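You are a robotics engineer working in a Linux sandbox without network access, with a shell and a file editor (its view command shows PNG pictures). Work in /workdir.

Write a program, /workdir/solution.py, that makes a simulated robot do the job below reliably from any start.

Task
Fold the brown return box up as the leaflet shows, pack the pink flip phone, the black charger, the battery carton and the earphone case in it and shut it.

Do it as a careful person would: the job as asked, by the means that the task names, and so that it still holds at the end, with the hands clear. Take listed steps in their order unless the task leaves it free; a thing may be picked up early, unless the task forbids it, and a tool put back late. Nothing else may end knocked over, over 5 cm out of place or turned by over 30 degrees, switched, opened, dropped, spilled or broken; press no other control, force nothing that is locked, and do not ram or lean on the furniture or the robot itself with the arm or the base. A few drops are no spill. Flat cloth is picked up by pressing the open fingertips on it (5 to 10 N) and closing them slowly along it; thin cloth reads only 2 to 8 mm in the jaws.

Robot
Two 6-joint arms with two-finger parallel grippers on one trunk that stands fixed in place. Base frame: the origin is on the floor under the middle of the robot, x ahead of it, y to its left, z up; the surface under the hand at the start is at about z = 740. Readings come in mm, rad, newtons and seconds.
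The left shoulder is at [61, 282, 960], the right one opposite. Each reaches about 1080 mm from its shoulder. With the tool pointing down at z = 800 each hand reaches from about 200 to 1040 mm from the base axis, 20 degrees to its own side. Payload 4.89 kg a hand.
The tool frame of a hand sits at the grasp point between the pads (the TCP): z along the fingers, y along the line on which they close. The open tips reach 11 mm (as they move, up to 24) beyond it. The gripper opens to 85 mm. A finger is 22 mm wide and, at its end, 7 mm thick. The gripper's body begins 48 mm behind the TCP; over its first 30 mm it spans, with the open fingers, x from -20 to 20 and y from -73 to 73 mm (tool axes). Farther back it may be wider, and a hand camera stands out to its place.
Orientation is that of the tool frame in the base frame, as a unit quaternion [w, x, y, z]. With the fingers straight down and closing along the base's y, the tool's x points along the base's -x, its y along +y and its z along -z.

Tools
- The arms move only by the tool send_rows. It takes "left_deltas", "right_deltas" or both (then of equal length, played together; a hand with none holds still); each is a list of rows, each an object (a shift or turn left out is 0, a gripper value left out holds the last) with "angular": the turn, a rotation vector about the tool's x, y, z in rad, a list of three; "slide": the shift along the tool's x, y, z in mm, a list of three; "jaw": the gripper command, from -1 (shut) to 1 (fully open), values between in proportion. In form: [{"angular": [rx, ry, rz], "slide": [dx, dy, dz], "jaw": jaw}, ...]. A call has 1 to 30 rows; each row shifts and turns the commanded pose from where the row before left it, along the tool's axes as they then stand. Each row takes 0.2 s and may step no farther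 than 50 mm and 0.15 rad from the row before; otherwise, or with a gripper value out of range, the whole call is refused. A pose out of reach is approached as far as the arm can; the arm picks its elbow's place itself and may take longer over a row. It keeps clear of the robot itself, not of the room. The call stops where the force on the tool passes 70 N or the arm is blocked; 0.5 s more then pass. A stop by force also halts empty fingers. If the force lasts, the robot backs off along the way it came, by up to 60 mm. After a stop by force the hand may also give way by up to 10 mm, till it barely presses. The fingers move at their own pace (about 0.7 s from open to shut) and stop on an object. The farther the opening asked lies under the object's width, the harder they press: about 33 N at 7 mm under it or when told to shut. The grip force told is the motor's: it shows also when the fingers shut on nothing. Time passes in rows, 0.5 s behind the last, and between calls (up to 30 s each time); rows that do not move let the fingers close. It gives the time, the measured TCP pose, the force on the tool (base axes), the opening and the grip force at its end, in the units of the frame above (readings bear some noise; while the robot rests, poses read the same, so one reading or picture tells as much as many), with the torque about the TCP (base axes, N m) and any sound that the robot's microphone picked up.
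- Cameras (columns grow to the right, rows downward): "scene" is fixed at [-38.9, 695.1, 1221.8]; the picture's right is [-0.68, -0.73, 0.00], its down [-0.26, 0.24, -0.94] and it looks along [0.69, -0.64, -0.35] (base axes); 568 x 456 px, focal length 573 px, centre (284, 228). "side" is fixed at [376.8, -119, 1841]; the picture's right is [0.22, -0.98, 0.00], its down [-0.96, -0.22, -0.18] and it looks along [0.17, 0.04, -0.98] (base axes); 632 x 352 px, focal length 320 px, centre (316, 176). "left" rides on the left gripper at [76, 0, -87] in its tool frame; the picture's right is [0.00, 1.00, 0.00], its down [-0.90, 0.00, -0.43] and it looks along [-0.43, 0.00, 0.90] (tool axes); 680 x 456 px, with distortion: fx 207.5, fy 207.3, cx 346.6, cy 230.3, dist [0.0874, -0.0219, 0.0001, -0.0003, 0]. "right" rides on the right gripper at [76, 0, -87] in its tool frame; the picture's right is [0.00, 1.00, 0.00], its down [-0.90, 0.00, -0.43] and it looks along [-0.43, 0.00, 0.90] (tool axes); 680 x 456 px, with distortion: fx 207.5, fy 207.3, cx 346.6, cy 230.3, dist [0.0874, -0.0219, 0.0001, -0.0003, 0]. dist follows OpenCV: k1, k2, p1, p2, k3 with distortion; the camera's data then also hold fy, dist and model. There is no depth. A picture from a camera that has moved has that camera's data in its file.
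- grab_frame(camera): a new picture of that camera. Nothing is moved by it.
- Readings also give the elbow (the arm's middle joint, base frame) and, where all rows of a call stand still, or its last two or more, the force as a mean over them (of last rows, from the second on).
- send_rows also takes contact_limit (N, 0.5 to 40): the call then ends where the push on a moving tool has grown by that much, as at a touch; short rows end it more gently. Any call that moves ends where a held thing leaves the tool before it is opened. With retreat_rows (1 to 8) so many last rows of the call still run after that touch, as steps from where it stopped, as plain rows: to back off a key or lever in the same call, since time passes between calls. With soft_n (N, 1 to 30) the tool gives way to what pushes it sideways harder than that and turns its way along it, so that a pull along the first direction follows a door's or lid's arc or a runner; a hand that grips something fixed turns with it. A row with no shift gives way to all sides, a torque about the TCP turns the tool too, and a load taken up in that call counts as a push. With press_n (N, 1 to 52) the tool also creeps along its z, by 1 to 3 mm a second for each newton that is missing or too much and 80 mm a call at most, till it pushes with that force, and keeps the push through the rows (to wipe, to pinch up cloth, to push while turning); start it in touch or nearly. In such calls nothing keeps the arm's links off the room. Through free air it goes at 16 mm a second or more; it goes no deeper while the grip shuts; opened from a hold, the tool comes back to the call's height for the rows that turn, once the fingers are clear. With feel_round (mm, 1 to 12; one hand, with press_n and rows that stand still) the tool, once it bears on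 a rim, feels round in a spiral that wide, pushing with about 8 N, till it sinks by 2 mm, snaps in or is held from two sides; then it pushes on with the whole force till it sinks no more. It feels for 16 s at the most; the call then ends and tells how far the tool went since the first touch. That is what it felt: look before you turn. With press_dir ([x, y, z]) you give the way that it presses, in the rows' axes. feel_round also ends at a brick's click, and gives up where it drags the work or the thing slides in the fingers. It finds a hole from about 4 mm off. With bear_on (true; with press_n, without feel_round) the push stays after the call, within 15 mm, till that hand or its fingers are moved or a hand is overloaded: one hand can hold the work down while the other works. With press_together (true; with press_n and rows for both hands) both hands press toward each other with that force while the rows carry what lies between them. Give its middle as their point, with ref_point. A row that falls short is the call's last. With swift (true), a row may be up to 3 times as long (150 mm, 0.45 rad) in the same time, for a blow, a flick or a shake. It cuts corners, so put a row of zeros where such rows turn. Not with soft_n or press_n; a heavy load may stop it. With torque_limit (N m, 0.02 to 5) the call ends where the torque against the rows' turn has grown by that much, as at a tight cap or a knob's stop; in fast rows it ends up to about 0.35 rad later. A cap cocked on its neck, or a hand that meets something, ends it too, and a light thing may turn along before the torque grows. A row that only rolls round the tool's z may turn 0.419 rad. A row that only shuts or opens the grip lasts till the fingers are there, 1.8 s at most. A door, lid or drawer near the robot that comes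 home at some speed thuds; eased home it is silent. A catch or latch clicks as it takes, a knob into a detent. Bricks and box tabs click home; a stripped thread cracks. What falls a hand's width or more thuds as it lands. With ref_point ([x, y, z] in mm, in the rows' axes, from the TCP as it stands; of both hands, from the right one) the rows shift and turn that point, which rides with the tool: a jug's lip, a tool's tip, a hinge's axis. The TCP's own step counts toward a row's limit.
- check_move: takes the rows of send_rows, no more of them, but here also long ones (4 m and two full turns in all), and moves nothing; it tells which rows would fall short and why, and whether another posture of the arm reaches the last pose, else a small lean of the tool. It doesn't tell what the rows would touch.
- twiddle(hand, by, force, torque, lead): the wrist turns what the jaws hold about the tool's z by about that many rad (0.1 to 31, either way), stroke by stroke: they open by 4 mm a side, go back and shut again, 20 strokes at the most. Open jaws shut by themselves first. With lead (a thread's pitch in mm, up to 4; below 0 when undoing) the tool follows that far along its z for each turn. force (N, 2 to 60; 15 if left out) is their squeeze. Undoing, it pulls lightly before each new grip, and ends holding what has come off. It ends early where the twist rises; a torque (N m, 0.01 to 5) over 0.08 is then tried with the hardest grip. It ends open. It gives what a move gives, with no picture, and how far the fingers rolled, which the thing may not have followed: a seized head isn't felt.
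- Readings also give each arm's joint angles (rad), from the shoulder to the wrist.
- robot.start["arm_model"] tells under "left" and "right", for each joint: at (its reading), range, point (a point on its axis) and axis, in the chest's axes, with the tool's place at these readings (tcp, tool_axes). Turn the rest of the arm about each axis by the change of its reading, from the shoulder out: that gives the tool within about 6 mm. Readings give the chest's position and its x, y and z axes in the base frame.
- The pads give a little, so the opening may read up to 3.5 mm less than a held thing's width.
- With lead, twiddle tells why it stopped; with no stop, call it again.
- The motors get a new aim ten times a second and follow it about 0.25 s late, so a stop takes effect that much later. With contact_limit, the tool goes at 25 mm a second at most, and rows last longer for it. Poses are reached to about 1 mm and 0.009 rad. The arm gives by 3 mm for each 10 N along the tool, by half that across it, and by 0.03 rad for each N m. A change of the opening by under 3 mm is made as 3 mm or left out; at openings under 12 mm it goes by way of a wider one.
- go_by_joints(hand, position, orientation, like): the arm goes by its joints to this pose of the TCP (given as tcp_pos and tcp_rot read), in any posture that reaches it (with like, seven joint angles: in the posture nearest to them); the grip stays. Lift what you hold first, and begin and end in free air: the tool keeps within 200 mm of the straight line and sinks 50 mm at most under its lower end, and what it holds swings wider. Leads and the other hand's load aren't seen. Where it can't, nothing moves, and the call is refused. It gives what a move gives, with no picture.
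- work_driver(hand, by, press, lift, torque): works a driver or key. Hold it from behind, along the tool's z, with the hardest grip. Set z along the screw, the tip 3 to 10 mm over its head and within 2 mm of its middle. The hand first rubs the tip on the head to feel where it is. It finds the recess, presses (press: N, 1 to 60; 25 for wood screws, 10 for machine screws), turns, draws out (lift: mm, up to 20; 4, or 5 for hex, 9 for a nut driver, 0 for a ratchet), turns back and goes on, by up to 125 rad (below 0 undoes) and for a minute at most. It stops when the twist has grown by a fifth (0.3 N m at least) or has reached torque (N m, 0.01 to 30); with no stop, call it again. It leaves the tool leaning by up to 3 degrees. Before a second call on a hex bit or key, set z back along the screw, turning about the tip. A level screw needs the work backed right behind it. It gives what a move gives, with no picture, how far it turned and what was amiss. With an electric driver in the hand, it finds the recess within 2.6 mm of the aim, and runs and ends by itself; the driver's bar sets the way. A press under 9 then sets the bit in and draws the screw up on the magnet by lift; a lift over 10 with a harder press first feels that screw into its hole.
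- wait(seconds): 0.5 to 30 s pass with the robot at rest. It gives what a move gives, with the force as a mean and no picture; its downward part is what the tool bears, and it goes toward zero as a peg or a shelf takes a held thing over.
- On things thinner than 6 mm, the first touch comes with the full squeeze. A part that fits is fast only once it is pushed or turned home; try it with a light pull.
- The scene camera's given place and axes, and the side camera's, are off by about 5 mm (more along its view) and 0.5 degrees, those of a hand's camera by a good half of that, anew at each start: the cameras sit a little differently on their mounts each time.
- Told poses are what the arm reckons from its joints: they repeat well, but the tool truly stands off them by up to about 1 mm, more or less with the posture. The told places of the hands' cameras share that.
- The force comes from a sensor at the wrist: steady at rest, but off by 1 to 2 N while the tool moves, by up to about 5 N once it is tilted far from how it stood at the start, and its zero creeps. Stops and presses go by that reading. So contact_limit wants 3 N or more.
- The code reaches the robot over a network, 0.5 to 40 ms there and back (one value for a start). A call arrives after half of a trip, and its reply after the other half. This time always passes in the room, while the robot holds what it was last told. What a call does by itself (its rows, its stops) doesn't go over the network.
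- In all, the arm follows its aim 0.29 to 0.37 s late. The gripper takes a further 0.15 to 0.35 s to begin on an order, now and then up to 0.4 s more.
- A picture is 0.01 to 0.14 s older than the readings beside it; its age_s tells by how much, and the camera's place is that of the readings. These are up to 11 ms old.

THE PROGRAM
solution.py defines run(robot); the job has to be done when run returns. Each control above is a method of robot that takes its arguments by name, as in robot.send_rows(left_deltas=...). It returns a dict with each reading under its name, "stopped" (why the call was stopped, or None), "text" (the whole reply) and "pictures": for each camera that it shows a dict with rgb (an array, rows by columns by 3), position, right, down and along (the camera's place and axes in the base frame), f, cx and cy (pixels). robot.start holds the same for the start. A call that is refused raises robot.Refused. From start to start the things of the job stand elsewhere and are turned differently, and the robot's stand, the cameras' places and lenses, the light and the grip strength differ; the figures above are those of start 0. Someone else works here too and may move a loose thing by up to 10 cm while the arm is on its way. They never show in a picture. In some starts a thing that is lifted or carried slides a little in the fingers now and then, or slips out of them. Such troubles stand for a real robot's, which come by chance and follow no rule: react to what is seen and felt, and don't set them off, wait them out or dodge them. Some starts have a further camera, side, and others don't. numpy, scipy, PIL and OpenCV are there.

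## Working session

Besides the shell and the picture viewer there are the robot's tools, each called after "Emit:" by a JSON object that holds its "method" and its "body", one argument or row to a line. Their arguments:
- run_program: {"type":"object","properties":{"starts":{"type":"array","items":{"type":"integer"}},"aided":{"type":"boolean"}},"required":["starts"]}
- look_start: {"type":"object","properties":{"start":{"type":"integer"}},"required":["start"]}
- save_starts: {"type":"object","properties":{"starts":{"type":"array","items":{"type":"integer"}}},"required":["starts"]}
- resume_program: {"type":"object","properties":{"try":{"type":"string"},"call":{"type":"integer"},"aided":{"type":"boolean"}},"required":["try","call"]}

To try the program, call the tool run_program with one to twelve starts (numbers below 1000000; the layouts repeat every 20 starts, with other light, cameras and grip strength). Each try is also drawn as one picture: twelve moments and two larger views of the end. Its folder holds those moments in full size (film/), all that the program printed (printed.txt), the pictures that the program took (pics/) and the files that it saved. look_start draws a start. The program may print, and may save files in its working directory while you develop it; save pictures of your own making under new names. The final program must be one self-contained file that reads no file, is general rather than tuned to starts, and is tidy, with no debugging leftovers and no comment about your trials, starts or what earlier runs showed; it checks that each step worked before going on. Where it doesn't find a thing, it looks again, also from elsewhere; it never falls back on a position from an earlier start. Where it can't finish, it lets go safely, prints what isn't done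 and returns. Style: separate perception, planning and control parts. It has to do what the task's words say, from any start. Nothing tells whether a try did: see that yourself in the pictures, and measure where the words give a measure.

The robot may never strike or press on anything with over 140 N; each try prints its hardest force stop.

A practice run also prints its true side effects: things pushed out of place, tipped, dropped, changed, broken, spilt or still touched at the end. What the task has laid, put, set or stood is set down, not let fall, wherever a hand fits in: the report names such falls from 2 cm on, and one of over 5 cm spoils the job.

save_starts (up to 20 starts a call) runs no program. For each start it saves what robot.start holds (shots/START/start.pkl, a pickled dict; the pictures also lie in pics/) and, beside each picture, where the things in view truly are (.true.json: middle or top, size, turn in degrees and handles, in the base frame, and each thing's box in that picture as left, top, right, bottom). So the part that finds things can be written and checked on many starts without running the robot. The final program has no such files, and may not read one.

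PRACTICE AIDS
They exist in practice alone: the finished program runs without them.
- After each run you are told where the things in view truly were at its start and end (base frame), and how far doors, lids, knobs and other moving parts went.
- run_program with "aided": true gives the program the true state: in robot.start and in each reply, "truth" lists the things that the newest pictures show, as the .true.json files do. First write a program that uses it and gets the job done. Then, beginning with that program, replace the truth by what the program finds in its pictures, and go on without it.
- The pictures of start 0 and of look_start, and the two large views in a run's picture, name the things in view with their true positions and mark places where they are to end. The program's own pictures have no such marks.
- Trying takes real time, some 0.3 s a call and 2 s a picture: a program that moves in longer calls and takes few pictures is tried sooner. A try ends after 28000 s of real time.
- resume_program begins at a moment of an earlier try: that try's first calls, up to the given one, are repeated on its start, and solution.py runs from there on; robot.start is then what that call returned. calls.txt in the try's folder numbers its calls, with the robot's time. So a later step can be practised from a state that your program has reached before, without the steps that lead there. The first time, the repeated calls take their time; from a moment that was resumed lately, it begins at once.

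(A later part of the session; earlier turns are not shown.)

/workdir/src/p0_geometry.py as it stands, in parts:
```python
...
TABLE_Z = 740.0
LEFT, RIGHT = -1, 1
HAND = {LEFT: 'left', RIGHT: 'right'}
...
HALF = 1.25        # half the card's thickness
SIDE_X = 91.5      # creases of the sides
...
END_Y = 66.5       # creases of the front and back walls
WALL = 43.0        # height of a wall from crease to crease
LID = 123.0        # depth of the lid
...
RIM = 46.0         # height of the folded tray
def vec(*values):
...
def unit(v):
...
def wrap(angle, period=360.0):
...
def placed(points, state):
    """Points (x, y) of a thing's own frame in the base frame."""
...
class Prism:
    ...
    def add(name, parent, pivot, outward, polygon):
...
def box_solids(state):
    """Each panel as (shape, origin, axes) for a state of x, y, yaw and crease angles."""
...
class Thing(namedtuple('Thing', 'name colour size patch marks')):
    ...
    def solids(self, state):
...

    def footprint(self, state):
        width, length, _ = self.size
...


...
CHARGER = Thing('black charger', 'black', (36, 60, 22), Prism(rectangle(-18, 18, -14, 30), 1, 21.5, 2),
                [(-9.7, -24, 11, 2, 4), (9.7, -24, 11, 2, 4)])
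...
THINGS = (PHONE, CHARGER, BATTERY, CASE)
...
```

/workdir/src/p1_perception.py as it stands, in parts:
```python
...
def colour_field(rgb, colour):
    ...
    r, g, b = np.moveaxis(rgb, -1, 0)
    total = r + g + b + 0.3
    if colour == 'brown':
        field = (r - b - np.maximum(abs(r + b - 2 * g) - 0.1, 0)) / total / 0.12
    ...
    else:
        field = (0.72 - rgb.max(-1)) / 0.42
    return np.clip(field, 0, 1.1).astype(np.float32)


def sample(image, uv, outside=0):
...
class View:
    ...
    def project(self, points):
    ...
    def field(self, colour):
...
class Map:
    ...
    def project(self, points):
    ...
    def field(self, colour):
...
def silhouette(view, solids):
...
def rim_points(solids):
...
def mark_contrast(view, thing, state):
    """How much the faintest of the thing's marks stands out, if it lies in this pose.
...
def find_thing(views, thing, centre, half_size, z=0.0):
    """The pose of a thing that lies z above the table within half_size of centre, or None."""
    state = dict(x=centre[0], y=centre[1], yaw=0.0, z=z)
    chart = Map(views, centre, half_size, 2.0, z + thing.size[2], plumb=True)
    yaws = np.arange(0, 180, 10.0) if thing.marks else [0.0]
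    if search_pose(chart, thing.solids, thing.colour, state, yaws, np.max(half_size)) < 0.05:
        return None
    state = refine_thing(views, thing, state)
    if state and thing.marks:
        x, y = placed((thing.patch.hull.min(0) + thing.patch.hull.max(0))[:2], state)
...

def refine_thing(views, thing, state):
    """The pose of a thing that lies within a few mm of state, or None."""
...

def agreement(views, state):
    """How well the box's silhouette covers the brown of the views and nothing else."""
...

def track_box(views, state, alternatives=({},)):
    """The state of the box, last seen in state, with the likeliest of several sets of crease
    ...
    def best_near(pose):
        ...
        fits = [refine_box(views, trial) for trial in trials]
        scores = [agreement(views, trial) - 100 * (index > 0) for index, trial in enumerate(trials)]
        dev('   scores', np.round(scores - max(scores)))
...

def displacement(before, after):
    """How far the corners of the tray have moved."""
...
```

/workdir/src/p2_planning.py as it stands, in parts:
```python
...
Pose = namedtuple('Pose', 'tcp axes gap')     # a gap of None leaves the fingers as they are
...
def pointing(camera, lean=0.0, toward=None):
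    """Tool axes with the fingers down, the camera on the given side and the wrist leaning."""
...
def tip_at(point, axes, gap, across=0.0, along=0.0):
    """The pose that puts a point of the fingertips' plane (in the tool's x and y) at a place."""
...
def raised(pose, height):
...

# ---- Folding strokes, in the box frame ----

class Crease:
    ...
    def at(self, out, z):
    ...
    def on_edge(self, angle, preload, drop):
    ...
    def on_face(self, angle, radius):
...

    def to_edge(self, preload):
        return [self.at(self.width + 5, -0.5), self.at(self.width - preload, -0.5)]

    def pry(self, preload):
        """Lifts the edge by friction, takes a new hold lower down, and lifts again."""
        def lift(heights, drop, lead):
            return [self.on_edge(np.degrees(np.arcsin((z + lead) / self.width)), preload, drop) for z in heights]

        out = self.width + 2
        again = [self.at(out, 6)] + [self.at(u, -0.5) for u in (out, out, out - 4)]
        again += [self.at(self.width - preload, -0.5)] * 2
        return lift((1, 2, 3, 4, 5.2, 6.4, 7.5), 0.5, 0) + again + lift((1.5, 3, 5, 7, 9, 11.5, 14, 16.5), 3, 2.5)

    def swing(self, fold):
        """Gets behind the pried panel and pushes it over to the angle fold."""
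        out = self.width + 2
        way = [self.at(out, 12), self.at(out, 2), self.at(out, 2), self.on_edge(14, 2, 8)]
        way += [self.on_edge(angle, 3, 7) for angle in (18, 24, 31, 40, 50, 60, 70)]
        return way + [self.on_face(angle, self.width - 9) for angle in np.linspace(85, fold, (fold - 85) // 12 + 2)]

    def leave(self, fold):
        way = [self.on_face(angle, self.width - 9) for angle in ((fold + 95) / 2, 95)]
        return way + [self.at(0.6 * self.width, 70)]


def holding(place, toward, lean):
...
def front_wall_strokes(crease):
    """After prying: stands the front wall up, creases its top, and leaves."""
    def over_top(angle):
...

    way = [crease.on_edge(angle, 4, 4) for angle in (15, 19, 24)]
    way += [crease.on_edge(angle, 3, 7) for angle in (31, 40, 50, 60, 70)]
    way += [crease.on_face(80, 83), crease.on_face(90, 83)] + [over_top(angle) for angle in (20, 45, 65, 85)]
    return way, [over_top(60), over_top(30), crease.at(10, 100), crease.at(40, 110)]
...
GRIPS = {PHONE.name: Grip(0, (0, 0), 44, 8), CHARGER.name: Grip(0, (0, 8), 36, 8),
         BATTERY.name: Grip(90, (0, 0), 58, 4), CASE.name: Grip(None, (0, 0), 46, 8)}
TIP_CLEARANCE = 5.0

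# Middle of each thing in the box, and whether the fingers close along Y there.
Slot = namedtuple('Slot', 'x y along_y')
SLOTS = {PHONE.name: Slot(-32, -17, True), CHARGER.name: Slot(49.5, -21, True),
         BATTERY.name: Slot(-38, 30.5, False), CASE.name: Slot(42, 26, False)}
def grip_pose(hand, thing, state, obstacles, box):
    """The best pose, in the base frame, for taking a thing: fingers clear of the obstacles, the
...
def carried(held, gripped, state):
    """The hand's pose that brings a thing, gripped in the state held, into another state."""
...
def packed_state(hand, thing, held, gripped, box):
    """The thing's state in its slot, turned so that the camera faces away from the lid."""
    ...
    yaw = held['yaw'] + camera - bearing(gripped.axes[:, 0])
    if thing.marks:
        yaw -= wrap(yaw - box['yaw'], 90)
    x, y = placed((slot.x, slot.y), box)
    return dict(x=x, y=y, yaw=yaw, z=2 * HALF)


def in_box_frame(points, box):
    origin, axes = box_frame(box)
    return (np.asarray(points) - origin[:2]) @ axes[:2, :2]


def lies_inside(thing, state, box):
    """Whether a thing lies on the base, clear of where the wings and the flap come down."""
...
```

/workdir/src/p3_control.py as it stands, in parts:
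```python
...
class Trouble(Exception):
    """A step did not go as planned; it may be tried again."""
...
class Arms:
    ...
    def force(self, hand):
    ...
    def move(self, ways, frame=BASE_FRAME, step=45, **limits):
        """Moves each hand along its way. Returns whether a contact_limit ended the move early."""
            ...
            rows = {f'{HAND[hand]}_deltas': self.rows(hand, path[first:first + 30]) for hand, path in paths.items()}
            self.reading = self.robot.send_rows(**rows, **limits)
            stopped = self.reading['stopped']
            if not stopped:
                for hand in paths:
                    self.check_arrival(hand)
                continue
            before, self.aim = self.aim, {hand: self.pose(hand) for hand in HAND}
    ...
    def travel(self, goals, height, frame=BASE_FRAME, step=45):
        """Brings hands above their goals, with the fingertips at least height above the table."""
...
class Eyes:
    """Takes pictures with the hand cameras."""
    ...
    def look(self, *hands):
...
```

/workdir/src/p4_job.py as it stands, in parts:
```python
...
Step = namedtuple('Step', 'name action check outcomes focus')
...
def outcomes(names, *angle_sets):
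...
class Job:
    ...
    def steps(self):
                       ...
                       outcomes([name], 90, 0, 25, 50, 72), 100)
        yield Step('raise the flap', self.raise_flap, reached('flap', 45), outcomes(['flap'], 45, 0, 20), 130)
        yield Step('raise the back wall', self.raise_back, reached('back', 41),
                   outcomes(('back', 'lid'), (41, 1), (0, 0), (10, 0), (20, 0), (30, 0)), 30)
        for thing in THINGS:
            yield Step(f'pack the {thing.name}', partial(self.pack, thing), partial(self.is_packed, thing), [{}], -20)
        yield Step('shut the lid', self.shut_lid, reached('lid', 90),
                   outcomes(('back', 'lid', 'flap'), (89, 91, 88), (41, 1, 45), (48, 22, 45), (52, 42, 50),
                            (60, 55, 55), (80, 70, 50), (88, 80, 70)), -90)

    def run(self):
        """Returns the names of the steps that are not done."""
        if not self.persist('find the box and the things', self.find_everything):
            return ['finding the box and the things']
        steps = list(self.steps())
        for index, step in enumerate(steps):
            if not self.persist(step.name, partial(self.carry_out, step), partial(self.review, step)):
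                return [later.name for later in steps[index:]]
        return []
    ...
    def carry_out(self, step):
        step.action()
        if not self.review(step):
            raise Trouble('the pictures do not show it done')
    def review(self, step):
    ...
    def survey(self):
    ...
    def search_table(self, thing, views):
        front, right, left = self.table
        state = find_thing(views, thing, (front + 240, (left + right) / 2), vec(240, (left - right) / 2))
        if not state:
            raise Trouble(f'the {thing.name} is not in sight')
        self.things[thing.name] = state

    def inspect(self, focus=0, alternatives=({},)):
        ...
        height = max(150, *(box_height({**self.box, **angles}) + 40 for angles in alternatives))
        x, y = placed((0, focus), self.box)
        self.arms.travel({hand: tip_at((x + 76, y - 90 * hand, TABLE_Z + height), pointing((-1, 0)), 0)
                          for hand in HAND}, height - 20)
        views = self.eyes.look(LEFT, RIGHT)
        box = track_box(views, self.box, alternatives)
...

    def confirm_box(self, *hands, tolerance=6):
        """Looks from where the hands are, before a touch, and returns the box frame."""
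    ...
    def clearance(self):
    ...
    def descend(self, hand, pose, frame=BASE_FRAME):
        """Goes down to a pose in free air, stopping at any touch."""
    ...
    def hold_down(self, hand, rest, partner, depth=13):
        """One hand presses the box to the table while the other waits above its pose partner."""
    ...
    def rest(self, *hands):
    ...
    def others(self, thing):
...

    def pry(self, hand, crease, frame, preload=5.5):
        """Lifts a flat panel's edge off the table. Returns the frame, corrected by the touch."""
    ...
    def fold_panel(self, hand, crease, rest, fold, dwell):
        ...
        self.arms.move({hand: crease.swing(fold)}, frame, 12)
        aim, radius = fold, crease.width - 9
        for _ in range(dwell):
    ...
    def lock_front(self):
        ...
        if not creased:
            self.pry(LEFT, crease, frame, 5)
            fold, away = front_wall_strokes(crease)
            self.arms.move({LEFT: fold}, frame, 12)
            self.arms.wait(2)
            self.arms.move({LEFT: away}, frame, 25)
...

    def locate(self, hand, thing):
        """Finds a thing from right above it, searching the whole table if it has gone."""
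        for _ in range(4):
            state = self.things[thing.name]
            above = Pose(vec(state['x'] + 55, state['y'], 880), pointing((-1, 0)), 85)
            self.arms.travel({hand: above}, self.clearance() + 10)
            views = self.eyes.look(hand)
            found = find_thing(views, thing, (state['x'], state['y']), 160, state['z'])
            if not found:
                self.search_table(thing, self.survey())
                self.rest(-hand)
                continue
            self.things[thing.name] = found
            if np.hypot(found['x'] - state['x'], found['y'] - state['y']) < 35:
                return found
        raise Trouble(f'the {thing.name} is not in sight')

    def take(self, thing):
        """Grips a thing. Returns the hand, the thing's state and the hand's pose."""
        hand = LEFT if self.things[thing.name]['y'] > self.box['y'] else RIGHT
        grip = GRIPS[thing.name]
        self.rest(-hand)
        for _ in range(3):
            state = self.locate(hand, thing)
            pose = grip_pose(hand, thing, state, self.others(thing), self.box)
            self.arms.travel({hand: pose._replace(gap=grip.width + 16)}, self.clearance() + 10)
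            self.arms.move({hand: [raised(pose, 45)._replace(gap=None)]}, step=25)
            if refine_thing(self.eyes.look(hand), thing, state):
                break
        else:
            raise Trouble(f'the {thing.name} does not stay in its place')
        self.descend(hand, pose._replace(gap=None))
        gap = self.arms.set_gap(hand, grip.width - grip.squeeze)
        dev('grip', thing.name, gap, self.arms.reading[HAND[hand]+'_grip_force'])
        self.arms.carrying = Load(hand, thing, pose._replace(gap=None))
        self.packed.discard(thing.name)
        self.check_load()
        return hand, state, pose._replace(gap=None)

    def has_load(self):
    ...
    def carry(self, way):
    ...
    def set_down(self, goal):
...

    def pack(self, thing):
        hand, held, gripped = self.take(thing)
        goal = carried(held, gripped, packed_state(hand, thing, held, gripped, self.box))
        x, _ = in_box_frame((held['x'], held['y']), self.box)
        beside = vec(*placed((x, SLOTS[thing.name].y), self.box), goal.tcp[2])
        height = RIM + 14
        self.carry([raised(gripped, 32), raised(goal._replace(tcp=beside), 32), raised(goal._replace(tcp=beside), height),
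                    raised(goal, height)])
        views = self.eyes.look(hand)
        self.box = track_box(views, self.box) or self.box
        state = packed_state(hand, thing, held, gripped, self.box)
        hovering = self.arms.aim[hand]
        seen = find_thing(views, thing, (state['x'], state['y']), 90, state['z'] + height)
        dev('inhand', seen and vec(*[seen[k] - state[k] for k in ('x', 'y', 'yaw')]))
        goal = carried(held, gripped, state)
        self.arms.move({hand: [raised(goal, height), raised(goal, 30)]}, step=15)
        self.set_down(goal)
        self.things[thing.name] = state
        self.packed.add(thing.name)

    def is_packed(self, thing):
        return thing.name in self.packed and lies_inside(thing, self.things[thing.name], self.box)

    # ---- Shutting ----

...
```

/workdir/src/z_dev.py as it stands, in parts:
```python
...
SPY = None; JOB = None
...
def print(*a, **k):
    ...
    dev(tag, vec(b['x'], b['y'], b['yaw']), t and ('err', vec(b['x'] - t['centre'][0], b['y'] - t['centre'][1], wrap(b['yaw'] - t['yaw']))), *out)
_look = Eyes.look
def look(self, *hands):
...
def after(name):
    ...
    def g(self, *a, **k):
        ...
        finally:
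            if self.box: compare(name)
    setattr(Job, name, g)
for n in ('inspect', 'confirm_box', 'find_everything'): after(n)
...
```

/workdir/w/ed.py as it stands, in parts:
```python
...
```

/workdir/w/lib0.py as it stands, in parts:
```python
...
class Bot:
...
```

```bash
cd /workdir && cat > /tmp/e.py <<'EOF'
exec(open('/workdir/w/ed.py').read())
# ---- prying
between(L,"    def to_edge(self, preload):","    def leave(self, fold):",'''    def to_edge(self, preload):
        """Along the table to the panel's edge, and preload past it."""
        return [self.at(self.width + 4, -1)] * 2 + [self.at(self.width - preload, -1)]

    def lift(self, preload, loosened):
        """Lifts the edge by friction; a loosened panel stands off the table and goes higher."""
        heights, drop = ((1.5, 3, 5, 7, 9, 11.5, 14, 16), 3) if loosened else ((1, 2, 3, 4.3, 5.7, 7), 0.5)
        way = [self.on_edge(np.degrees(np.arcsin((z + drop) / self.width)), preload, drop) for z in heights]
        return [self.at(self.width - preload, -1)] * 2 + way

    def back_off(self, height):
        return [self.at(self.width + 4, height)] * 3

    def stand_up(self, preload):
        """From the end of the second lift till the panel is nearly upright."""
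        first = np.degrees(np.arcsin(19 / self.width))
        angles = np.linspace(first + 4, 70, 7)
        shares = np.minimum((angles - first) / 22, 1)
        return [self.on_edge(angle, preload + share * (3 - preload), 3 + 4 * share)
                for angle, share in zip(angles, shares)]

    def bend(self, fold):
        return [self.on_face(angle, self.width - 9) for angle in np.linspace(85, fold, (fold - 85) // 12 + 2)]

''')
sub(L,'''    """After prying: stands the front wall up, creases its top, and leaves."""''','''    """Pushes the front wall upright and creases its top; and the exit."""''')
sub(L,'''    way = [crease.on_edge(angle, 4, 4) for angle in (15, 19, 24)]
    way += [crease.on_edge(angle, 3, 7) for angle in (31, 40, 50, 60, 70)]
    way += [crease.on_face(80''','''    way = [crease.on_face(80''')
between(J,"    def pry(self","        aim, radius = fold",'''    def pry(self, hand, crease, frame, push=14):
        """Loosens a flat panel and lifts it from a new hold, which is taken anew when it is lost.
        Returns the way on till the panel is nearly upright."""
        def resistance():
            return self.arms.force(hand) @ frame[1] @ crease.outward

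        self.descend(hand, crease.at(crease.width + 6, 6), frame)
        preload, loosened = 5.5, False
        for _ in range(7):
            self.arms.move({hand: crease.to_edge(preload)}, frame, 4)
            dev('edge', round(preload, 1), self.arms.force(hand) @ frame[1], round(resistance(), 1))
            preload = min(preload + np.clip((push - resistance()) / 2.5, -1, 3), 11)
            self.arms.move({hand: crease.lift(preload, loosened)}, frame, 12)
            holds = resistance() > 3
            dev('lift', loosened, round(resistance(), 1))
            if holds and loosened:
                return crease.stand_up(preload)
            self.arms.move({hand: crease.back_off(16 if loosened else 7)}, frame, 12)
            loosened = holds
        raise Trouble('the fingers get no hold on the edge')

    def fold_panel(self, hand, crease, rest, fold, dwell):
        """Raises a panel and holds it bent past its goal, so that it springs back to there."""
        origin, axes = frame = self.hold_down(-hand, rest, crease.at(crease.width + 6, 6))
        self.arms.move({hand: self.pry(hand, crease, frame) + crease.bend(fold)}, frame, 12)
''')
sub(J,'''            self.pry(LEFT, crease, frame, 5)
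            fold, away = front_wall_strokes(crease)
            self.arms.move({LEFT: fold}, frame, 12)
''','''            fold, away = front_wall_strokes(crease)
            self.arms.move({LEFT: self.pry(LEFT, crease, frame, 12) + fold}, frame, 12)
''')
# ---- viewpoints
sub(L,'''# ---- Folding strokes, in the box frame ----''','''def viewpoint(hand, box, focus, height):
    """A hand's pose with its camera over a Y of the box; from beyond the lid it looks back."""
    x, y = placed((0, focus), box)
    camera = unit((1, -hand) if focus > END_Y + WALL + LID else (-1, 0))
    return tip_at((x - 76 * camera[0], y - 90 * hand, TABLE_Z + height), pointing(camera), 0)


# ---- Folding strokes, in the box frame ----''')
sub(J,'''        x, y = placed((0, focus), self.box)
        self.arms.travel({hand: tip_at((x + 76, y - 90 * hand, TABLE_Z + height), pointing((-1, 0)), 0)
                          for hand in HAND}, height - 20)
''','''        self.arms.travel({hand: viewpoint(hand, self.box, focus, height) for hand in HAND}, height - 20)
''')
sub(J,"outcomes(['flap'], 45, 0, 20), 130)","outcomes(['flap'], 45, 0, 20), 280)")
between(J,"        for thing in THINGS:\n            state = self.things[thing.name]","    def confirm_box",'''        for thing in THINGS:
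            self.sight(views, thing)

    def sight(self, views, thing):
        """Looks for a thing round its last known place, and notes where it is seen."""
        last = self.things[thing.name]
        return self.note(thing, find_thing(views, thing, (last['x'], last['y']), 150, last['z']))

    def note(self, thing, found):
        if found:
            self.things[thing.name] = dict(found, z=floor_height(found, self.box), seen=True)
        return found and self.things[thing.name]

''')
sub(J,'''        state = find_thing(views, thing, (front + 240, (left + right) / 2), vec(240, (left - right) / 2))
        if not state:
            raise Trouble(f'the {thing.name} is not in sight')
        self.things[thing.name] = state
''','''        middle, half_size = (front + 240, (left + right) / 2), vec(240, (left - right) / 2)
        if not self.note(thing, find_thing(views, thing, middle, half_size)):
            raise Trouble(f'the {thing.name} is not in sight')
''')
sub(L,'''def lies_inside(''','''def floor_height(state, box):
    x, y = in_box_frame((state['x'], state['y']), box)
    return 2 * HALF if abs(x) < SIDE_X and abs(y) < END_Y else 0.0


def lies_inside(''')
between(J,"    def locate(self","        self.descend(hand, pose._replace(gap=None))",'''    def locate(self, hand, thing):
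        """Finds a thing from close above it: from several sides, then by searching the table."""
        misses = 0
        for _ in range(7):
            last = self.things[thing.name]
            dx, dy = ((55, 0), (0, 60), (0, -60))[misses % 3]
            above = Pose(vec(last['x'] + dx, last['y'] + dy, 880), pointing((-1, 0)), 85)
            self.arms.travel({hand: above}, self.clearance() + 10)
            found = self.sight(self.eyes.look(hand), thing)
            if found and distance(found, last) < 35:
                return found
            dev('locate', thing.name, found)
            misses += not found
            if not found and misses % 3 == 0:
                self.search_table(thing, self.survey())
                self.rest(-hand)
        raise Trouble(f'the {thing.name} is not in sight')

    def choose_hand(self, thing):
        """The hand on the thing's side; the other one gets out of the way."""
        hand = LEFT if self.things[thing.name]['y'] > self.box['y'] else RIGHT
        self.rest(-hand)
        return hand

    def take(self, thing):
        """Grips a thing. Returns the hand, the thing's state and the hand's pose."""
        hand, grip, last = self.choose_hand(thing), GRIPS[thing.name], None
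        for _ in range(4):
            state = self.locate(hand, thing)
            pose = grip_pose(hand, thing, state, self.others(thing), self.box)
            self.arms.travel({hand: pose._replace(gap=grip.width + 16)}, self.clearance() + 10)
            self.arms.move({hand: [raised(pose, 45)._replace(gap=None)]}, step=25)
            if (last and distance(state, last) < 3) or refine_thing(self.eyes.look(hand), thing, state):
                break
            dev('not confirmed', thing.name)
            last = state
        else:
            raise Trouble(f'the {thing.name} does not stay in its place')
''')
sub(P,'''def displacement(before, after):''','''def distance(before, after):
    return np.hypot(after['x'] - before['x'], after['y'] - before['y'])


def displacement(before, after):''')
between(J,"    def pack(self, thing):","    # ---- Shutting",'''    def pack(self, thing):
        if thing.name in self.packed:
            self.locate(self.choose_hand(thing), thing)
            if self.is_packed(thing):
                return
        hand, held, gripped = self.take(thing)
        goal = carried(held, gripped, packed_state(hand, thing, held, gripped, self.box))
        x, _ = in_box_frame((held['x'], held['y']), self.box)
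        beside = goal._replace(tcp=vec(*placed((x, SLOTS[thing.name].y), self.box), goal.tcp[2]))
        self.carry([raised(gripped, 32), raised(beside, 32), raised(beside, OVER_RIM), raised(goal, OVER_RIM)])
        self.box = track_box(self.eyes.look(hand), self.box) or self.box
        state = packed_state(hand, thing, held, gripped, self.box)
        goal = carried(held, gripped, state)
        self.carry([raised(goal, OVER_RIM), raised(goal, 30)])
        self.set_down(goal)
        self.things[thing.name] = dict(state, seen=False)
        self.packed.add(thing.name)

    def is_packed(self, thing):
        state = self.things[thing.name]
        return thing.name in self.packed and state['seen'] and lies_inside(thing, state, self.box)

''')
sub(L,"TIP_CLEARANCE = 5.0\n","TIP_CLEARANCE = 5.0\nOVER_RIM = RIM + 9\n")
sub(J,'''        for thing in THINGS:
            yield Step(f'pack''','''        for thing in THINGS + THINGS:
            yield Step(f'pack''')
sub(J,'''        step.action()
        if not self.review(step):''','''        if step.check():
            return
        step.action()
        if not self.review(step):''')
sub(J,"tries=4","tries=6")
sub(J,"return [later.name for later in steps[index:]]","return list(dict.fromkeys(later.name for later in steps[index:]))")
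# ---- glare
sub(P,"    total = r + g + b + 0.3\n","    total = np.minimum(r + g + b + 0.3, 2.8)\n")
sub(P,'''    """The pose of a thing that lies z above the table within half_size of centre, or None."""
    state = dict(''','''    """The pose of a thing that lies z above the table within half_size of centre, or None.
    Glare may hide it in one view, so the views are also tried singly."""
    groups = [views] + ([[view] for view in views] if len(views) > 1 else [])
    return next(filter(None, (match_thing(group, thing, centre, half_size, z) for group in groups)), None)


def match_thing(views, thing, centre, half_size, z):
    state = dict(''')
sub(C,'''            self.reading = self.robot.send_rows(**rows, **limits)
''','''            try:
                self.reading = self.robot.send_rows(**rows, **limits)
            except self.robot.Refused as refusal:
                self.aim = {hand: self.pose(hand) for hand in HAND}
                raise Trouble(f'the move was refused: {refusal}') from refusal
''')
sub(Z,"_look = Eyes.look","""def things(tag):
    out = []
    for th in THINGS:
        s, t = JOB.things.get(th.name), SPY.T.get(th.name)
        if s and t:
            e = vec(s['x'] - t['centre'][0], s['y'] - t['centre'][1])
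            if th.name in JOB.packed and JOB.box.get('lid', 0) < 60:
                b = SPY.T['brown return box']; sl = SLOTS[th.name]
                out.append(f"{th.name.split()[-1]}:{'' if s.get('seen') else 'UNSEEN'} est{e} slot{in_box_frame(t['centre'][:2], dict(x=b['centre'][0], y=b['centre'][1], yaw=b['yaw'])) - (sl.x, sl.y)} z{t['centre'][2]:.0f}")
            elif np.hypot(*e) > 5 and th.name not in JOB.packed: out.append(f"{th.name.split()[-1]} OFF{e}")
    if out: dev('things', *out)
_look = Eyes.look""")
sub(Z,"if self.box: compare(name)","if self.box: compare(name)\n            if self.box and name == 'inspect': things(name)")
EOF
python3 /tmp/e.py && python3 w/build.py && python3 w/mock.py 0 | tail -3; grep '!!' /tmp/mock/log.txt | head; sed -n 1,200p w/mock.py | cut -c1-220
```

```text
The box is folded, packed and shut.
437 calls 604 s
cpu 9.841471910476685
[61 74s] !! raise the left side: the fingers get no hold on the edge
[106 136s] !! raise the right side: the fingers get no hold on the edge
[200 274s] !! stand up and lock the front wall: the fingers get no hold on the edge
[234 326s] !! raise the left wing: the fingers get no hold on the edge
[268 376s] !! raise the right wing: the fingers get no hold on the edge
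[302 429s] !! raise the flap: the fingers get no hold on the edge
[437 604s] !! The box is folded, packed and shut.
import sys,os,pickle,numpy as np,cv2,time
os.makedirs('/tmp/mock',exist_ok=True); os.chdir('/tmp/mock')
G={}; exec(compile(open('/workdir/solution.py').read(),'/workdir/solution.py','exec'),G); globals().update(G)
s0=pickle.load(open('/workdir/shots/0/start.pkl','rb'))
L={'14':((597,68,127),422,[(603,283,-178),(830,92,113),(618,-201,89),(858,-187,-17)]),'0':((544,-22,-87),350,[(618,161,-96),(689,243,116),(734,-253,64),(453,-247,161)])}[sys.argv[1]]
class R:
    Refused=Exception
    def __init__(s):
        s.start={k:v for k,v in s0.items() if k!='pictures'}; s.r=dict(s.start,text='',stopped=None)
        a=Arms(s); s.p={h:a.pose(h) for h in HAND}; s.box=dict(zip(('x','y','yaw'),map(float,L[0]))); s.th={t.name:dict(x=p[0],y=p[1],yaw=p[2],z=0) for t,p in zip(THINGS,L[2])}; s.held={}
    def out(s):
        for h,n in HAND.items():
            p=s.p[h]; q=Rotation.from_matrix(p.axes).as_quat(); g=p.gap; J=G['JOB']
            if J and h==LEFT and 5<g<7: g=9.5
            if h in s.held: g=GRIPS[s.held[h][0]].width-1
            s.r.update({n+'_tcp_pos':p.tcp,n+'_tcp_rot':[q[3],*q[:3]],n+'_finger_gap':max(g,1.5),n+'_force':[0,0,30*(J.holder==h)],n+'_grip_force':20*(h in s.held)})
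        return dict(s.r)
    def send_rows(s,**k):
        for h,n in HAND.items():
            for r in k.get(n+'_deltas',[]):
                p=s.p[h]; sl=vec(*r.get('slide',(0,0,0))); an=vec(*r.get('angular',(0,0,0))); assert np.linalg.norm(sl)<=50 and np.linalg.norm(an)<=.15,(sl,an)
                s.p[h]=p=Pose(p.tcp+p.axes@sl,p.axes@Rotation.from_rotvec(an).as_matrix(),(r['jaw']+1)*42.5 if 'jaw' in r else p.gap)
                assert abs(wrist_spin(h,p))<176
                if h in s.held:
                    nme,st,g=s.held[h]; sw=p.axes@g.axes.T; o=p.tcp+sw@(vec(st['x'],st['y'],740+st['z'])-g.tcp)
                    s.th[nme]=dict(x=o[0],y=o[1],z=o[2]-740,yaw=st['yaw']+bearing(sw[:,0]))
                    if p.gap>GRIPS[nme].width: s.th[nme]['z']=max(0,s.th[nme]['z']); del s.held[h]
                else:
                    for nme,st in s.th.items():
                        if np.linalg.norm(p.tcp-vec(st['x'],st['y'],768))<15 and p.gap<GRIPS[nme].width: s.held[h]=(nme,st,p)
        s.r['t']+=.5+.2*max(len(v) for v in k.values() if isinstance(v,list)); return s.out()
    def wait(s,seconds): return s.out()
    def grab_frame(s,camera):
        h=LEFT if camera=='left' else RIGHT; p=s.p[h]; A=np.array([[0,1,0],[-.903,0,-.43],[-.43,0,.903]])@p.axes.T
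        pic=dict(position=p.tcp+p.axes@vec(76,0,-87),right=A[0],down=A[1],along=A[2],f=207.,fy=207.,cx=340.,cy=228.,dist=np.zeros(5),rgb=np.full((456,680,3),170,np.uint8))
        v=View(pic,Camera(),[]); im=np.full((456,680,3),50,np.uint8); v.clear[:]=1; v.keep_to(Table(L[1]-3,-400,460)); im[v.clear>0]=170
        J=G['JOB']
        if J.box and J.box.get('left side',0)+J.box.get('right side',0)>0: s.box.update(J.box)
        s.box.update(EXP); im[silhouette(v,box_solids(s.box))>0]=(153,129,102)
        for t,c in zip(THINGS,((158,99,126),(50,50,50),(34,66,136),(48,110,119))):
            st=s.th[t.name]; im[silhouette(v,t.solids(st))>0]=c
            for x,y,z,a,b in t.marks: im[silhouette(v,[(Prism(rectangle(x-a,x+a,y-b,y+b),z,z),*flat_frame(st['x'],st['y'],st['yaw'],st['z']))])>0]=95
        pic['rgb']=im; return dict(s.out(),pictures={camera:pic})
EXP={}; _rv=Job.review
def rv(self,step):
    EXP.update(step.outcomes[0])
    try: return _rv(self,step)
    finally: EXP.clear()
Job.review=rv
t=time.time(); G['run'](R()); _print('cpu',time.time()-t)
```

```bash
cd /workdir && nproc && cat > w/ev.py <<'EOF'
exec(open('/workdir/w/dev.py').read())
from multiprocessing import Pool
cv2.setNumThreads(1)
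def one(run):
    ns=sorted(int(f[-8:-4]) for f in glob.glob(f'/workdir/runs/{run}/v*.pkl')); ns=[n for n in ns if n>15]; out=[]
    groups=[]
    for n in ns:
        if groups and groups[-1][-1]==n-1: groups[-1].append(n)
        else: groups.append([n])
    rng=np.random.default_rng(0)
    for g in groups:
        vs=[rview(run,n) for n in g]; T=vs[-1].d['truth']; tb=vs[0].d['table']
        if not tb or T.get('brown return box lid',{}).get('now',0)>30: continue
        low=min(h[0][2] for h in vs[0].d['hands'])
        if len(g)==2 and low<880: continue
        for th in THINGS:
            t=T.get(th.name)
            if not t: continue
            c=np.array(t['centre']); z=c[2]-740-th.size[2]/2
            if z>6: continue
            z=2.5 if z>1.3 else 0
            if len(g)==1 and np.hypot(*(vs[0].d['hands'][vs[0].d['hand']>0][0][:2]-c[:2]))>90: continue
            st=dict(x=c[0],y=c[1],yaw=t['yaw'],z=z)
            vis=max(sample(v.clear,np.nan_to_num(v.project(rim_points(th.solids(st))),nan=-9)).mean() for v in vs)
            f=find_thing(vs,th,c[:2]+rng.uniform(-30,30,2),150,z)
            e=f and (np.hypot(f['x']-c[0],f['y']-c[1]),abs(wrap(f['yaw']-t['yaw'])) if th.marks else 0)
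            out.append((run,g,th.name,'real',vis,z,e))
            if len(g)==2:
                b=np.array(T['brown return box']['centre'][:2])
                for d in (b+(0,np.sign(b[1]-c[1])*90),b+(260,0)):
                    if abs(d-c[:2]).max()>200:
                        f=find_thing(vs,th,d,150,0)
                        out.append((run,g,th.name,'decoy',0,0,f and (np.hypot(f['x']-c[0],f['y']-c[1]),f['x']-b[0],f['y']-b[1])))
    return out
if __name__=='__main__':
    runs=[os.path.basename(d) for a in sys.argv[1:] for d in glob.glob('/workdir/runs/'+a)]
    R=sum(Pool(4).map(one,runs),[]); pickle.dump(R,open('/tmp/ev.pkl','wb'))
    for th in THINGS:
        for n in (1,2):
          for z in (0,2.5):
            r=[x for x in R if x[2]==th.name and x[3]=='real' and len(x[1])==n and x[4]>0.9 and x[5]==z]; e=np.array([x[6] for x in r if x[6]])
            if len(e): print(th.name[:7],n,z,'n',len(r),'found',len(e),'pos',np.percentile(e[:,0],[50,90,100]),'yaw',np.percentile(e[:,1],[50,90,100]))
        d=[x for x in R if x[2]==th.name and x[3]=='decoy']; print('  decoys',len(d),'false',sum(bool(x[6] and x[6][0]>40) for x in d))
    bad=[x for x in R if x[6] and (x[6][0]>6 or (x[3]=='real' and x[6][1]>10)) or (x[3]=='real' and x[4]>.9 and not x[6])]
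    for x in bad[:24]: print(x[0][4:],x[1],x[2][:7],x[3],round(x[4],1),x[5],x[6] and np.round(x[6]))
    print(len(bad))
EOF
time python3 w/ev.py '033_*'
```

```text
2
pink fl 1 0 n 25 found 25 pos [1.1 2.1 8. ] yaw [0.3 0.5 1.1]
pink fl 1 2.5 n 19 found 19 pos [1.2 3.1 3.6] yaw [0.2 0.7 1. ]
pink fl 2 0 n 88 found 87 pos [1.8 2.4 3.3] yaw [0.4 2.2 4.1]
pink fl 2 2.5 n 36 found 36 pos [0.9 2.4 3.3] yaw [0.3 0.9 1.4]
  decoys 294 false 0
black c 1 0 n 26 found 24 pos [0.8 1.8 2.7] yaw [0.3 0.6 0.8]
black c 1 2.5 n 7 found 1 pos [152.5 152.5 152.5] yaw [89.3 89.3 89.3]
black c 2 0 n 128 found 108 pos [  2.7  19.6 209.1] yaw [  0.8  91.5 179. ]
black c 2 2.5 n 29 found 1 pos [152.5 152.5 152.5] yaw [87.2 87.2 87.2]
  decoys 292 false 6
battery 1 0 n 21 found 20 pos [0.7 1.7 2.2] yaw [0.2 0.6 0.9]
battery 1 2.5 n 7 found 7 pos [ 1.2 18.3 43.5] yaw [  0.3  72.1 179. ]
battery 2 0 n 103 found 102 pos [ 1.   1.4 41. ] yaw [  0.4   0.9 179.9]
battery 2 2.5 n 22 found 22 pos [1.  1.7 2.2] yaw [0.6 1.  1.1]
  decoys 307 false 0
earphon 1 0 n 21 found 21 pos [1.  2.4 3.3] yaw [0. 0. 0.]
earphon 2 0 n 129 found 129 pos [0.8 2.3 6.2] yaw [0. 0. 0.]
earphon 2 2.5 n 15 found 15 pos [0.8 1.2 1.8] yaw [0. 0. 0.]
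  decoys 315 false 0
start1 [23, 24] black c real 1.0 0 [11. 90.]
start1 [26, 27] pink fl real 1.0 0 None
start1 [38, 39] black c real 1.0 0 [11. 90.]
start1 [51] black c real 1.0 0 None
start1 [61, 62] black c real 1.0 0 None
start1 [83, 84] black c real 1.0 0 [ 9. 91.]
start1 [116, 117] black c real 1.0 0 [12. 91.]
start1 [116, 117] battery real 1.0 0 [ 41. 180.]
start1 [132, 133] black c real 1.0 0 [10. 92.]
start1 [148, 149] black c real 1.0 0 [18. 89.]
start1 [164, 165] black c real 1.0 0 None
start1 [180, 181] black c real 1.0 0 [18. 88.]
start1 [214, 215] black c real 1.0 0 [17. 87.]
start1 [254, 255] black c real 1.0 0 [18. 88.]
start1 [276, 277] black c real 1.0 0 None
start1 [298, 299] black c real 1.0 0 [10. 90.]
start1 [338, 339] black c real 1.0 0 [ 4. 87.]
start1 [376, 377] black c real 1.0 2.5 None
start1 [395, 396] black c real 1.0 2.5 None
start1 [407] black c real 1.0 2.5 [152.  89.]
start1 [414, 415] black c real 1.0 2.5 None
start14 [31, 32] black c real 0.2 0 [15.  8.]
start14 [37, 38] earphon real 1.0 0 [6. 0.]
start14 [133, 134] black c real 1.0 0 [20. 12.]
120
real	0m53.148s
user	1m43.462s
sys	0m0.662s
```

```bash
cd /workdir && cat > w/crop.py <<'EOF'
exec(open('/workdir/w/dev.py').read())
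def crop(run,n,th,R=50):
    v=rview(run,n); t=v.d['truth'][th.name]; c=np.array(t['centre']); u=v.project(c).astype(int)
    g=np.stack(np.meshgrid(np.linspace(-R,R,160)+u[0],np.linspace(-R,R,160)+u[1]),-1).astype(np.float32)
    rgb=sample(v.rgb,g); f=sample(v.field(th.colour),g)
    return np.vstack([u8(rgb*1.5),u8(np.dstack([f*1.3]*3))]),rgb
EOF
cat > /tmp/v.py <<'EOF'
exec(open('/workdir/w/crop.py').read())
L=[('033_start1',23),('033_start1',24),('033_start1',51),('033_start1',376),('033_start1',377),('033_start14',133),('033_start6',339),('033_start7',328)]
ims=[]
for r,n in L:
    im,rgb=crop(r,n,CHARGER); ims.append(im); np.set_printoptions(precision=2)
    print(r,n,'mid',np.median(rgb[72:88,72:88].reshape(-1,3),0),'ring',np.percentile(np.vstack([rgb[30],rgb[130],rgb[:,30],rgb[:,130]]),[10,50],0).ravel())
save([ims])
EOF
python3 /tmp/v.py
```

```text
033_start1 23 mid [0.32 0.32 0.33] ring [0.85 0.85 0.85 1.   1.   1.  ]
033_start1 24 mid [0.31 0.31 0.32] ring [0.79 0.67 0.53 1.09 1.09 1.08]
033_start1 51 mid [0.28 0.28 0.28] ring [0.32 0.32 0.31 0.82 0.82 0.81]
033_start1 376 mid [0.29 0.29 0.29] ring [0.19 0.16 0.11 0.43 0.36 0.27]
033_start1 377 mid [0.32 0.31 0.33] ring [0.28 0.23 0.16 0.48 0.39 0.31]
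033_start14 133 mid [0.31 0.31 0.32] ring [0.09 0.09 0.09 1.07 1.07 1.06]
033_start6 339 mid [0.29 0.29 0.3 ] ring [0.2  0.16 0.13 0.43 0.36 0.28]
033_start7 328 mid [0.32 0.31 0.32] ring [0.18 0.14 0.09 0.42 0.34 0.26]
```

View /workdir/w/a.png

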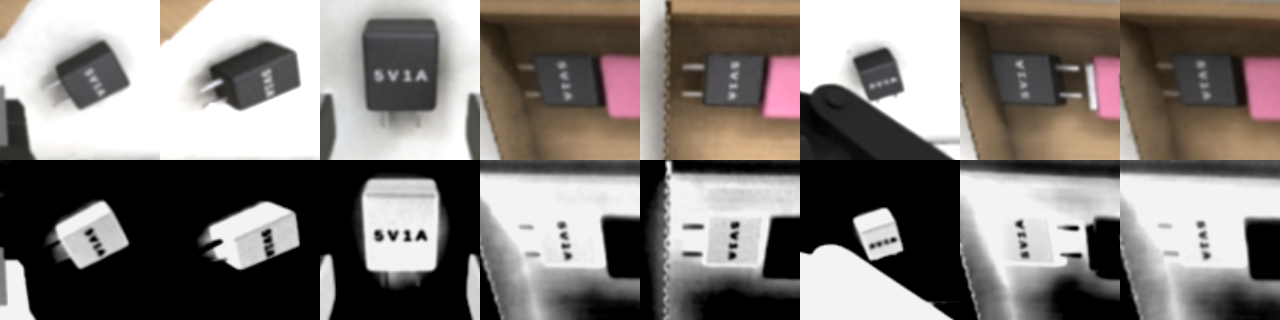

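```bash
cd /workdir && cat > /tmp/e.py <<'EOF'
exec(open('/workdir/w/ed.py').read())
sub(P,'''        field = (0.72 - rgb.max(-1)) / 0.42
''','''        most, least = rgb.max(-1), rgb.min(-1)
        field = np.minimum((0.72 - most) / 0.42, (0.2 - (most - least) / (most + least + 0.05)) / 0.13)
''')
between(P,"    state = refine_thing(views, thing, state)\n    if state and thing.marks:","def refine_thing",'''    if thing.marks:
        fits = [refine_thing(views, thing, thing.spun(state, angle)) for angle in (0, 90)]
        state = max(filter(None, fits), key=lambda pose: agreement(views, thing.solids(pose), thing.colour),
                    default=None)
        if not state:
            return None
        state = max(state, thing.spun(state, 180),
                    key=lambda pose: sum(mark_contrast(view, thing, pose) for view in views))
    return refine_thing(views, thing, state)


''')
between(P,"def agreement(views, state):","def track_box",'''def agreement(views, solids, colour):
    """How well a model's silhouette covers the colour in the views and nothing else."""
    return sum((silhouette(view, solids) * view.clear * (np.minimum(view.field(colour), 1) - 0.5)).sum()
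               for view in views)


''')
sub(P,"scores = [agreement(views, trial) - 100 * (index > 0) for index, trial in enumerate(trials)]",
"scores = [agreement(views, box_solids(trial), 'brown') - 100 * (i > 0) for i, trial in enumerate(trials)]")
sub(G,'''    def footprint(self, state):''','''    def spun(self, state, angle):
        """The state turned about the middle of the patch."""
        middle = (self.patch.hull.min(0) + self.patch.hull.max(0))[:2] / 2
        yaw = wrap(state['yaw'] + angle)
        x, y = placed(middle, state) - placed(middle, dict(x=0, y=0, yaw=yaw))
        return dict(state, x=x, y=y, yaw=yaw)

    def footprint(self, state):''')
EOF
python3 /tmp/e.py; python3 w/ev.py '033_*' | grep -v '^pink\|^earph'
```

```text
  decoys 294 false 0
black c 1 0 n 26 found 24 pos [0.8 1.8 2.7] yaw [0.3 0.6 0.8]
black c 1 2.5 n 7 found 7 pos [1.3 2.  2.3] yaw [0.7 2.9 5.1]
black c 2 0 n 128 found 123 pos [ 2.2  3.  24.6] yaw [  0.5   2.  179.7]
black c 2 2.5 n 29 found 29 pos [0.8 1.9 2.3] yaw [0.4 1.3 3. ]
  decoys 292 false 2
battery 1 0 n 21 found 20 pos [0.7 1.7 2.2] yaw [0.2 0.6 0.9]
battery 1 2.5 n 7 found 7 pos [ 1.2 18.3 43.5] yaw [  0.3  72.1 179. ]
battery 2 0 n 103 found 102 pos [ 1.   1.4 41. ] yaw [  0.4   0.9 179.9]
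battery 2 2.5 n 22 found 22 pos [1.  1.7 2.2] yaw [0.6 1.  1.1]
  decoys 307 false 0
  decoys 315 false 0
start1 [26, 27] pink fl real 1.0 0 None
start1 [51] black c real 1.0 0 None
start1 [116, 117] black c real 1.0 0 [10. 88.]
start1 [116, 117] battery real 1.0 0 [ 41. 180.]
start14 [31, 32] black c real 0.2 0 [15. 85.]
start14 [37, 38] earphon real 1.0 0 [6. 0.]
start14 [133, 134] black c real 1.0 0 [18. 90.]
start14 [133, 134] battery real 1.0 0 None
start14 [156, 157] black c real 1.0 0 None
start14 [172, 173] black c real 1.0 0 None
start14 [220, 221] black c real 1.0 0 None
start14 [260, 261] black c real 1.0 0 None
start14 [347, 348] pink fl real 0.5 0 [  3. 179.]
start14 [377] pink fl real 0.9 0 [8. 0.]
start14 [396, 397] black c real 1.0 0 [ 17. 180.]
start7 [64, 65] black c real 1.0 0 [ 9. 89.]
start7 [81, 82] black c real 1.0 0 [ 9. 89.]
start7 [103, 104] black c real 1.0 0 [ 9. 86.]
start7 [119, 120] black c real 1.0 0 [19. 86.]
start7 [167, 168] black c real 1.0 0 [20. 86.]
start7 [205, 206] black c real 1.0 0 None
start7 [335] battery real 1.0 0 None
start16 [26, 27] black c real 0.5 0 [108. 180.]
start16 [41, 42] black c real 0.5 0 [122. 179.]
30
```

```bash
cd /workdir && python3 w/build.py && python3 w/mock.py 0 | tail -3 && cat > w/sum.sh <<'EOF'
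# sum.sh RUNPREFIX
for d in /workdir/runs/$1_start*; do s=${d##*start}; echo "-- $s: $(grep -c ' lift ' $d/log.txt) lifts, lost: $(awk '/ == /{st=$NF} / lift /{ if ($NF<=3) printf "%s(%s) ", st, $(NF-1)}' $d/log.txt) roll $(grep 'roll gap' $d/log.txt | awk '{printf "%s ",$NF}') $(grep 'scores' $d/log.txt | tail -1 | sed -E 's/.*scores//; s/ +/ /g')"
grep -E '!!|resync|locate|not confirmed|UNSEEN' $d/log.txt | sed -E 's/ +/ /g; s/np.float(64|32)//g' | cut -c1-140 | grep -v 'The box is folded'
grep ' things .*case:' $d/log.txt | tail -1 | sed -E 's/est\[[^]]*\]//g; s/ +/ /g; s/\[ /[/g; s/.*things//; s/slot//g'
grep ' inspect ' $d/log.txt | tail -1 | grep -oE '(ba|li|fl|lw|rw|in)=[-0-9/]+' | tr '\n' ' '; echo
done
EOF
```

```text
The box is folded, packed and shut.
437 calls 604 s
cpu 9.212181568145752
```

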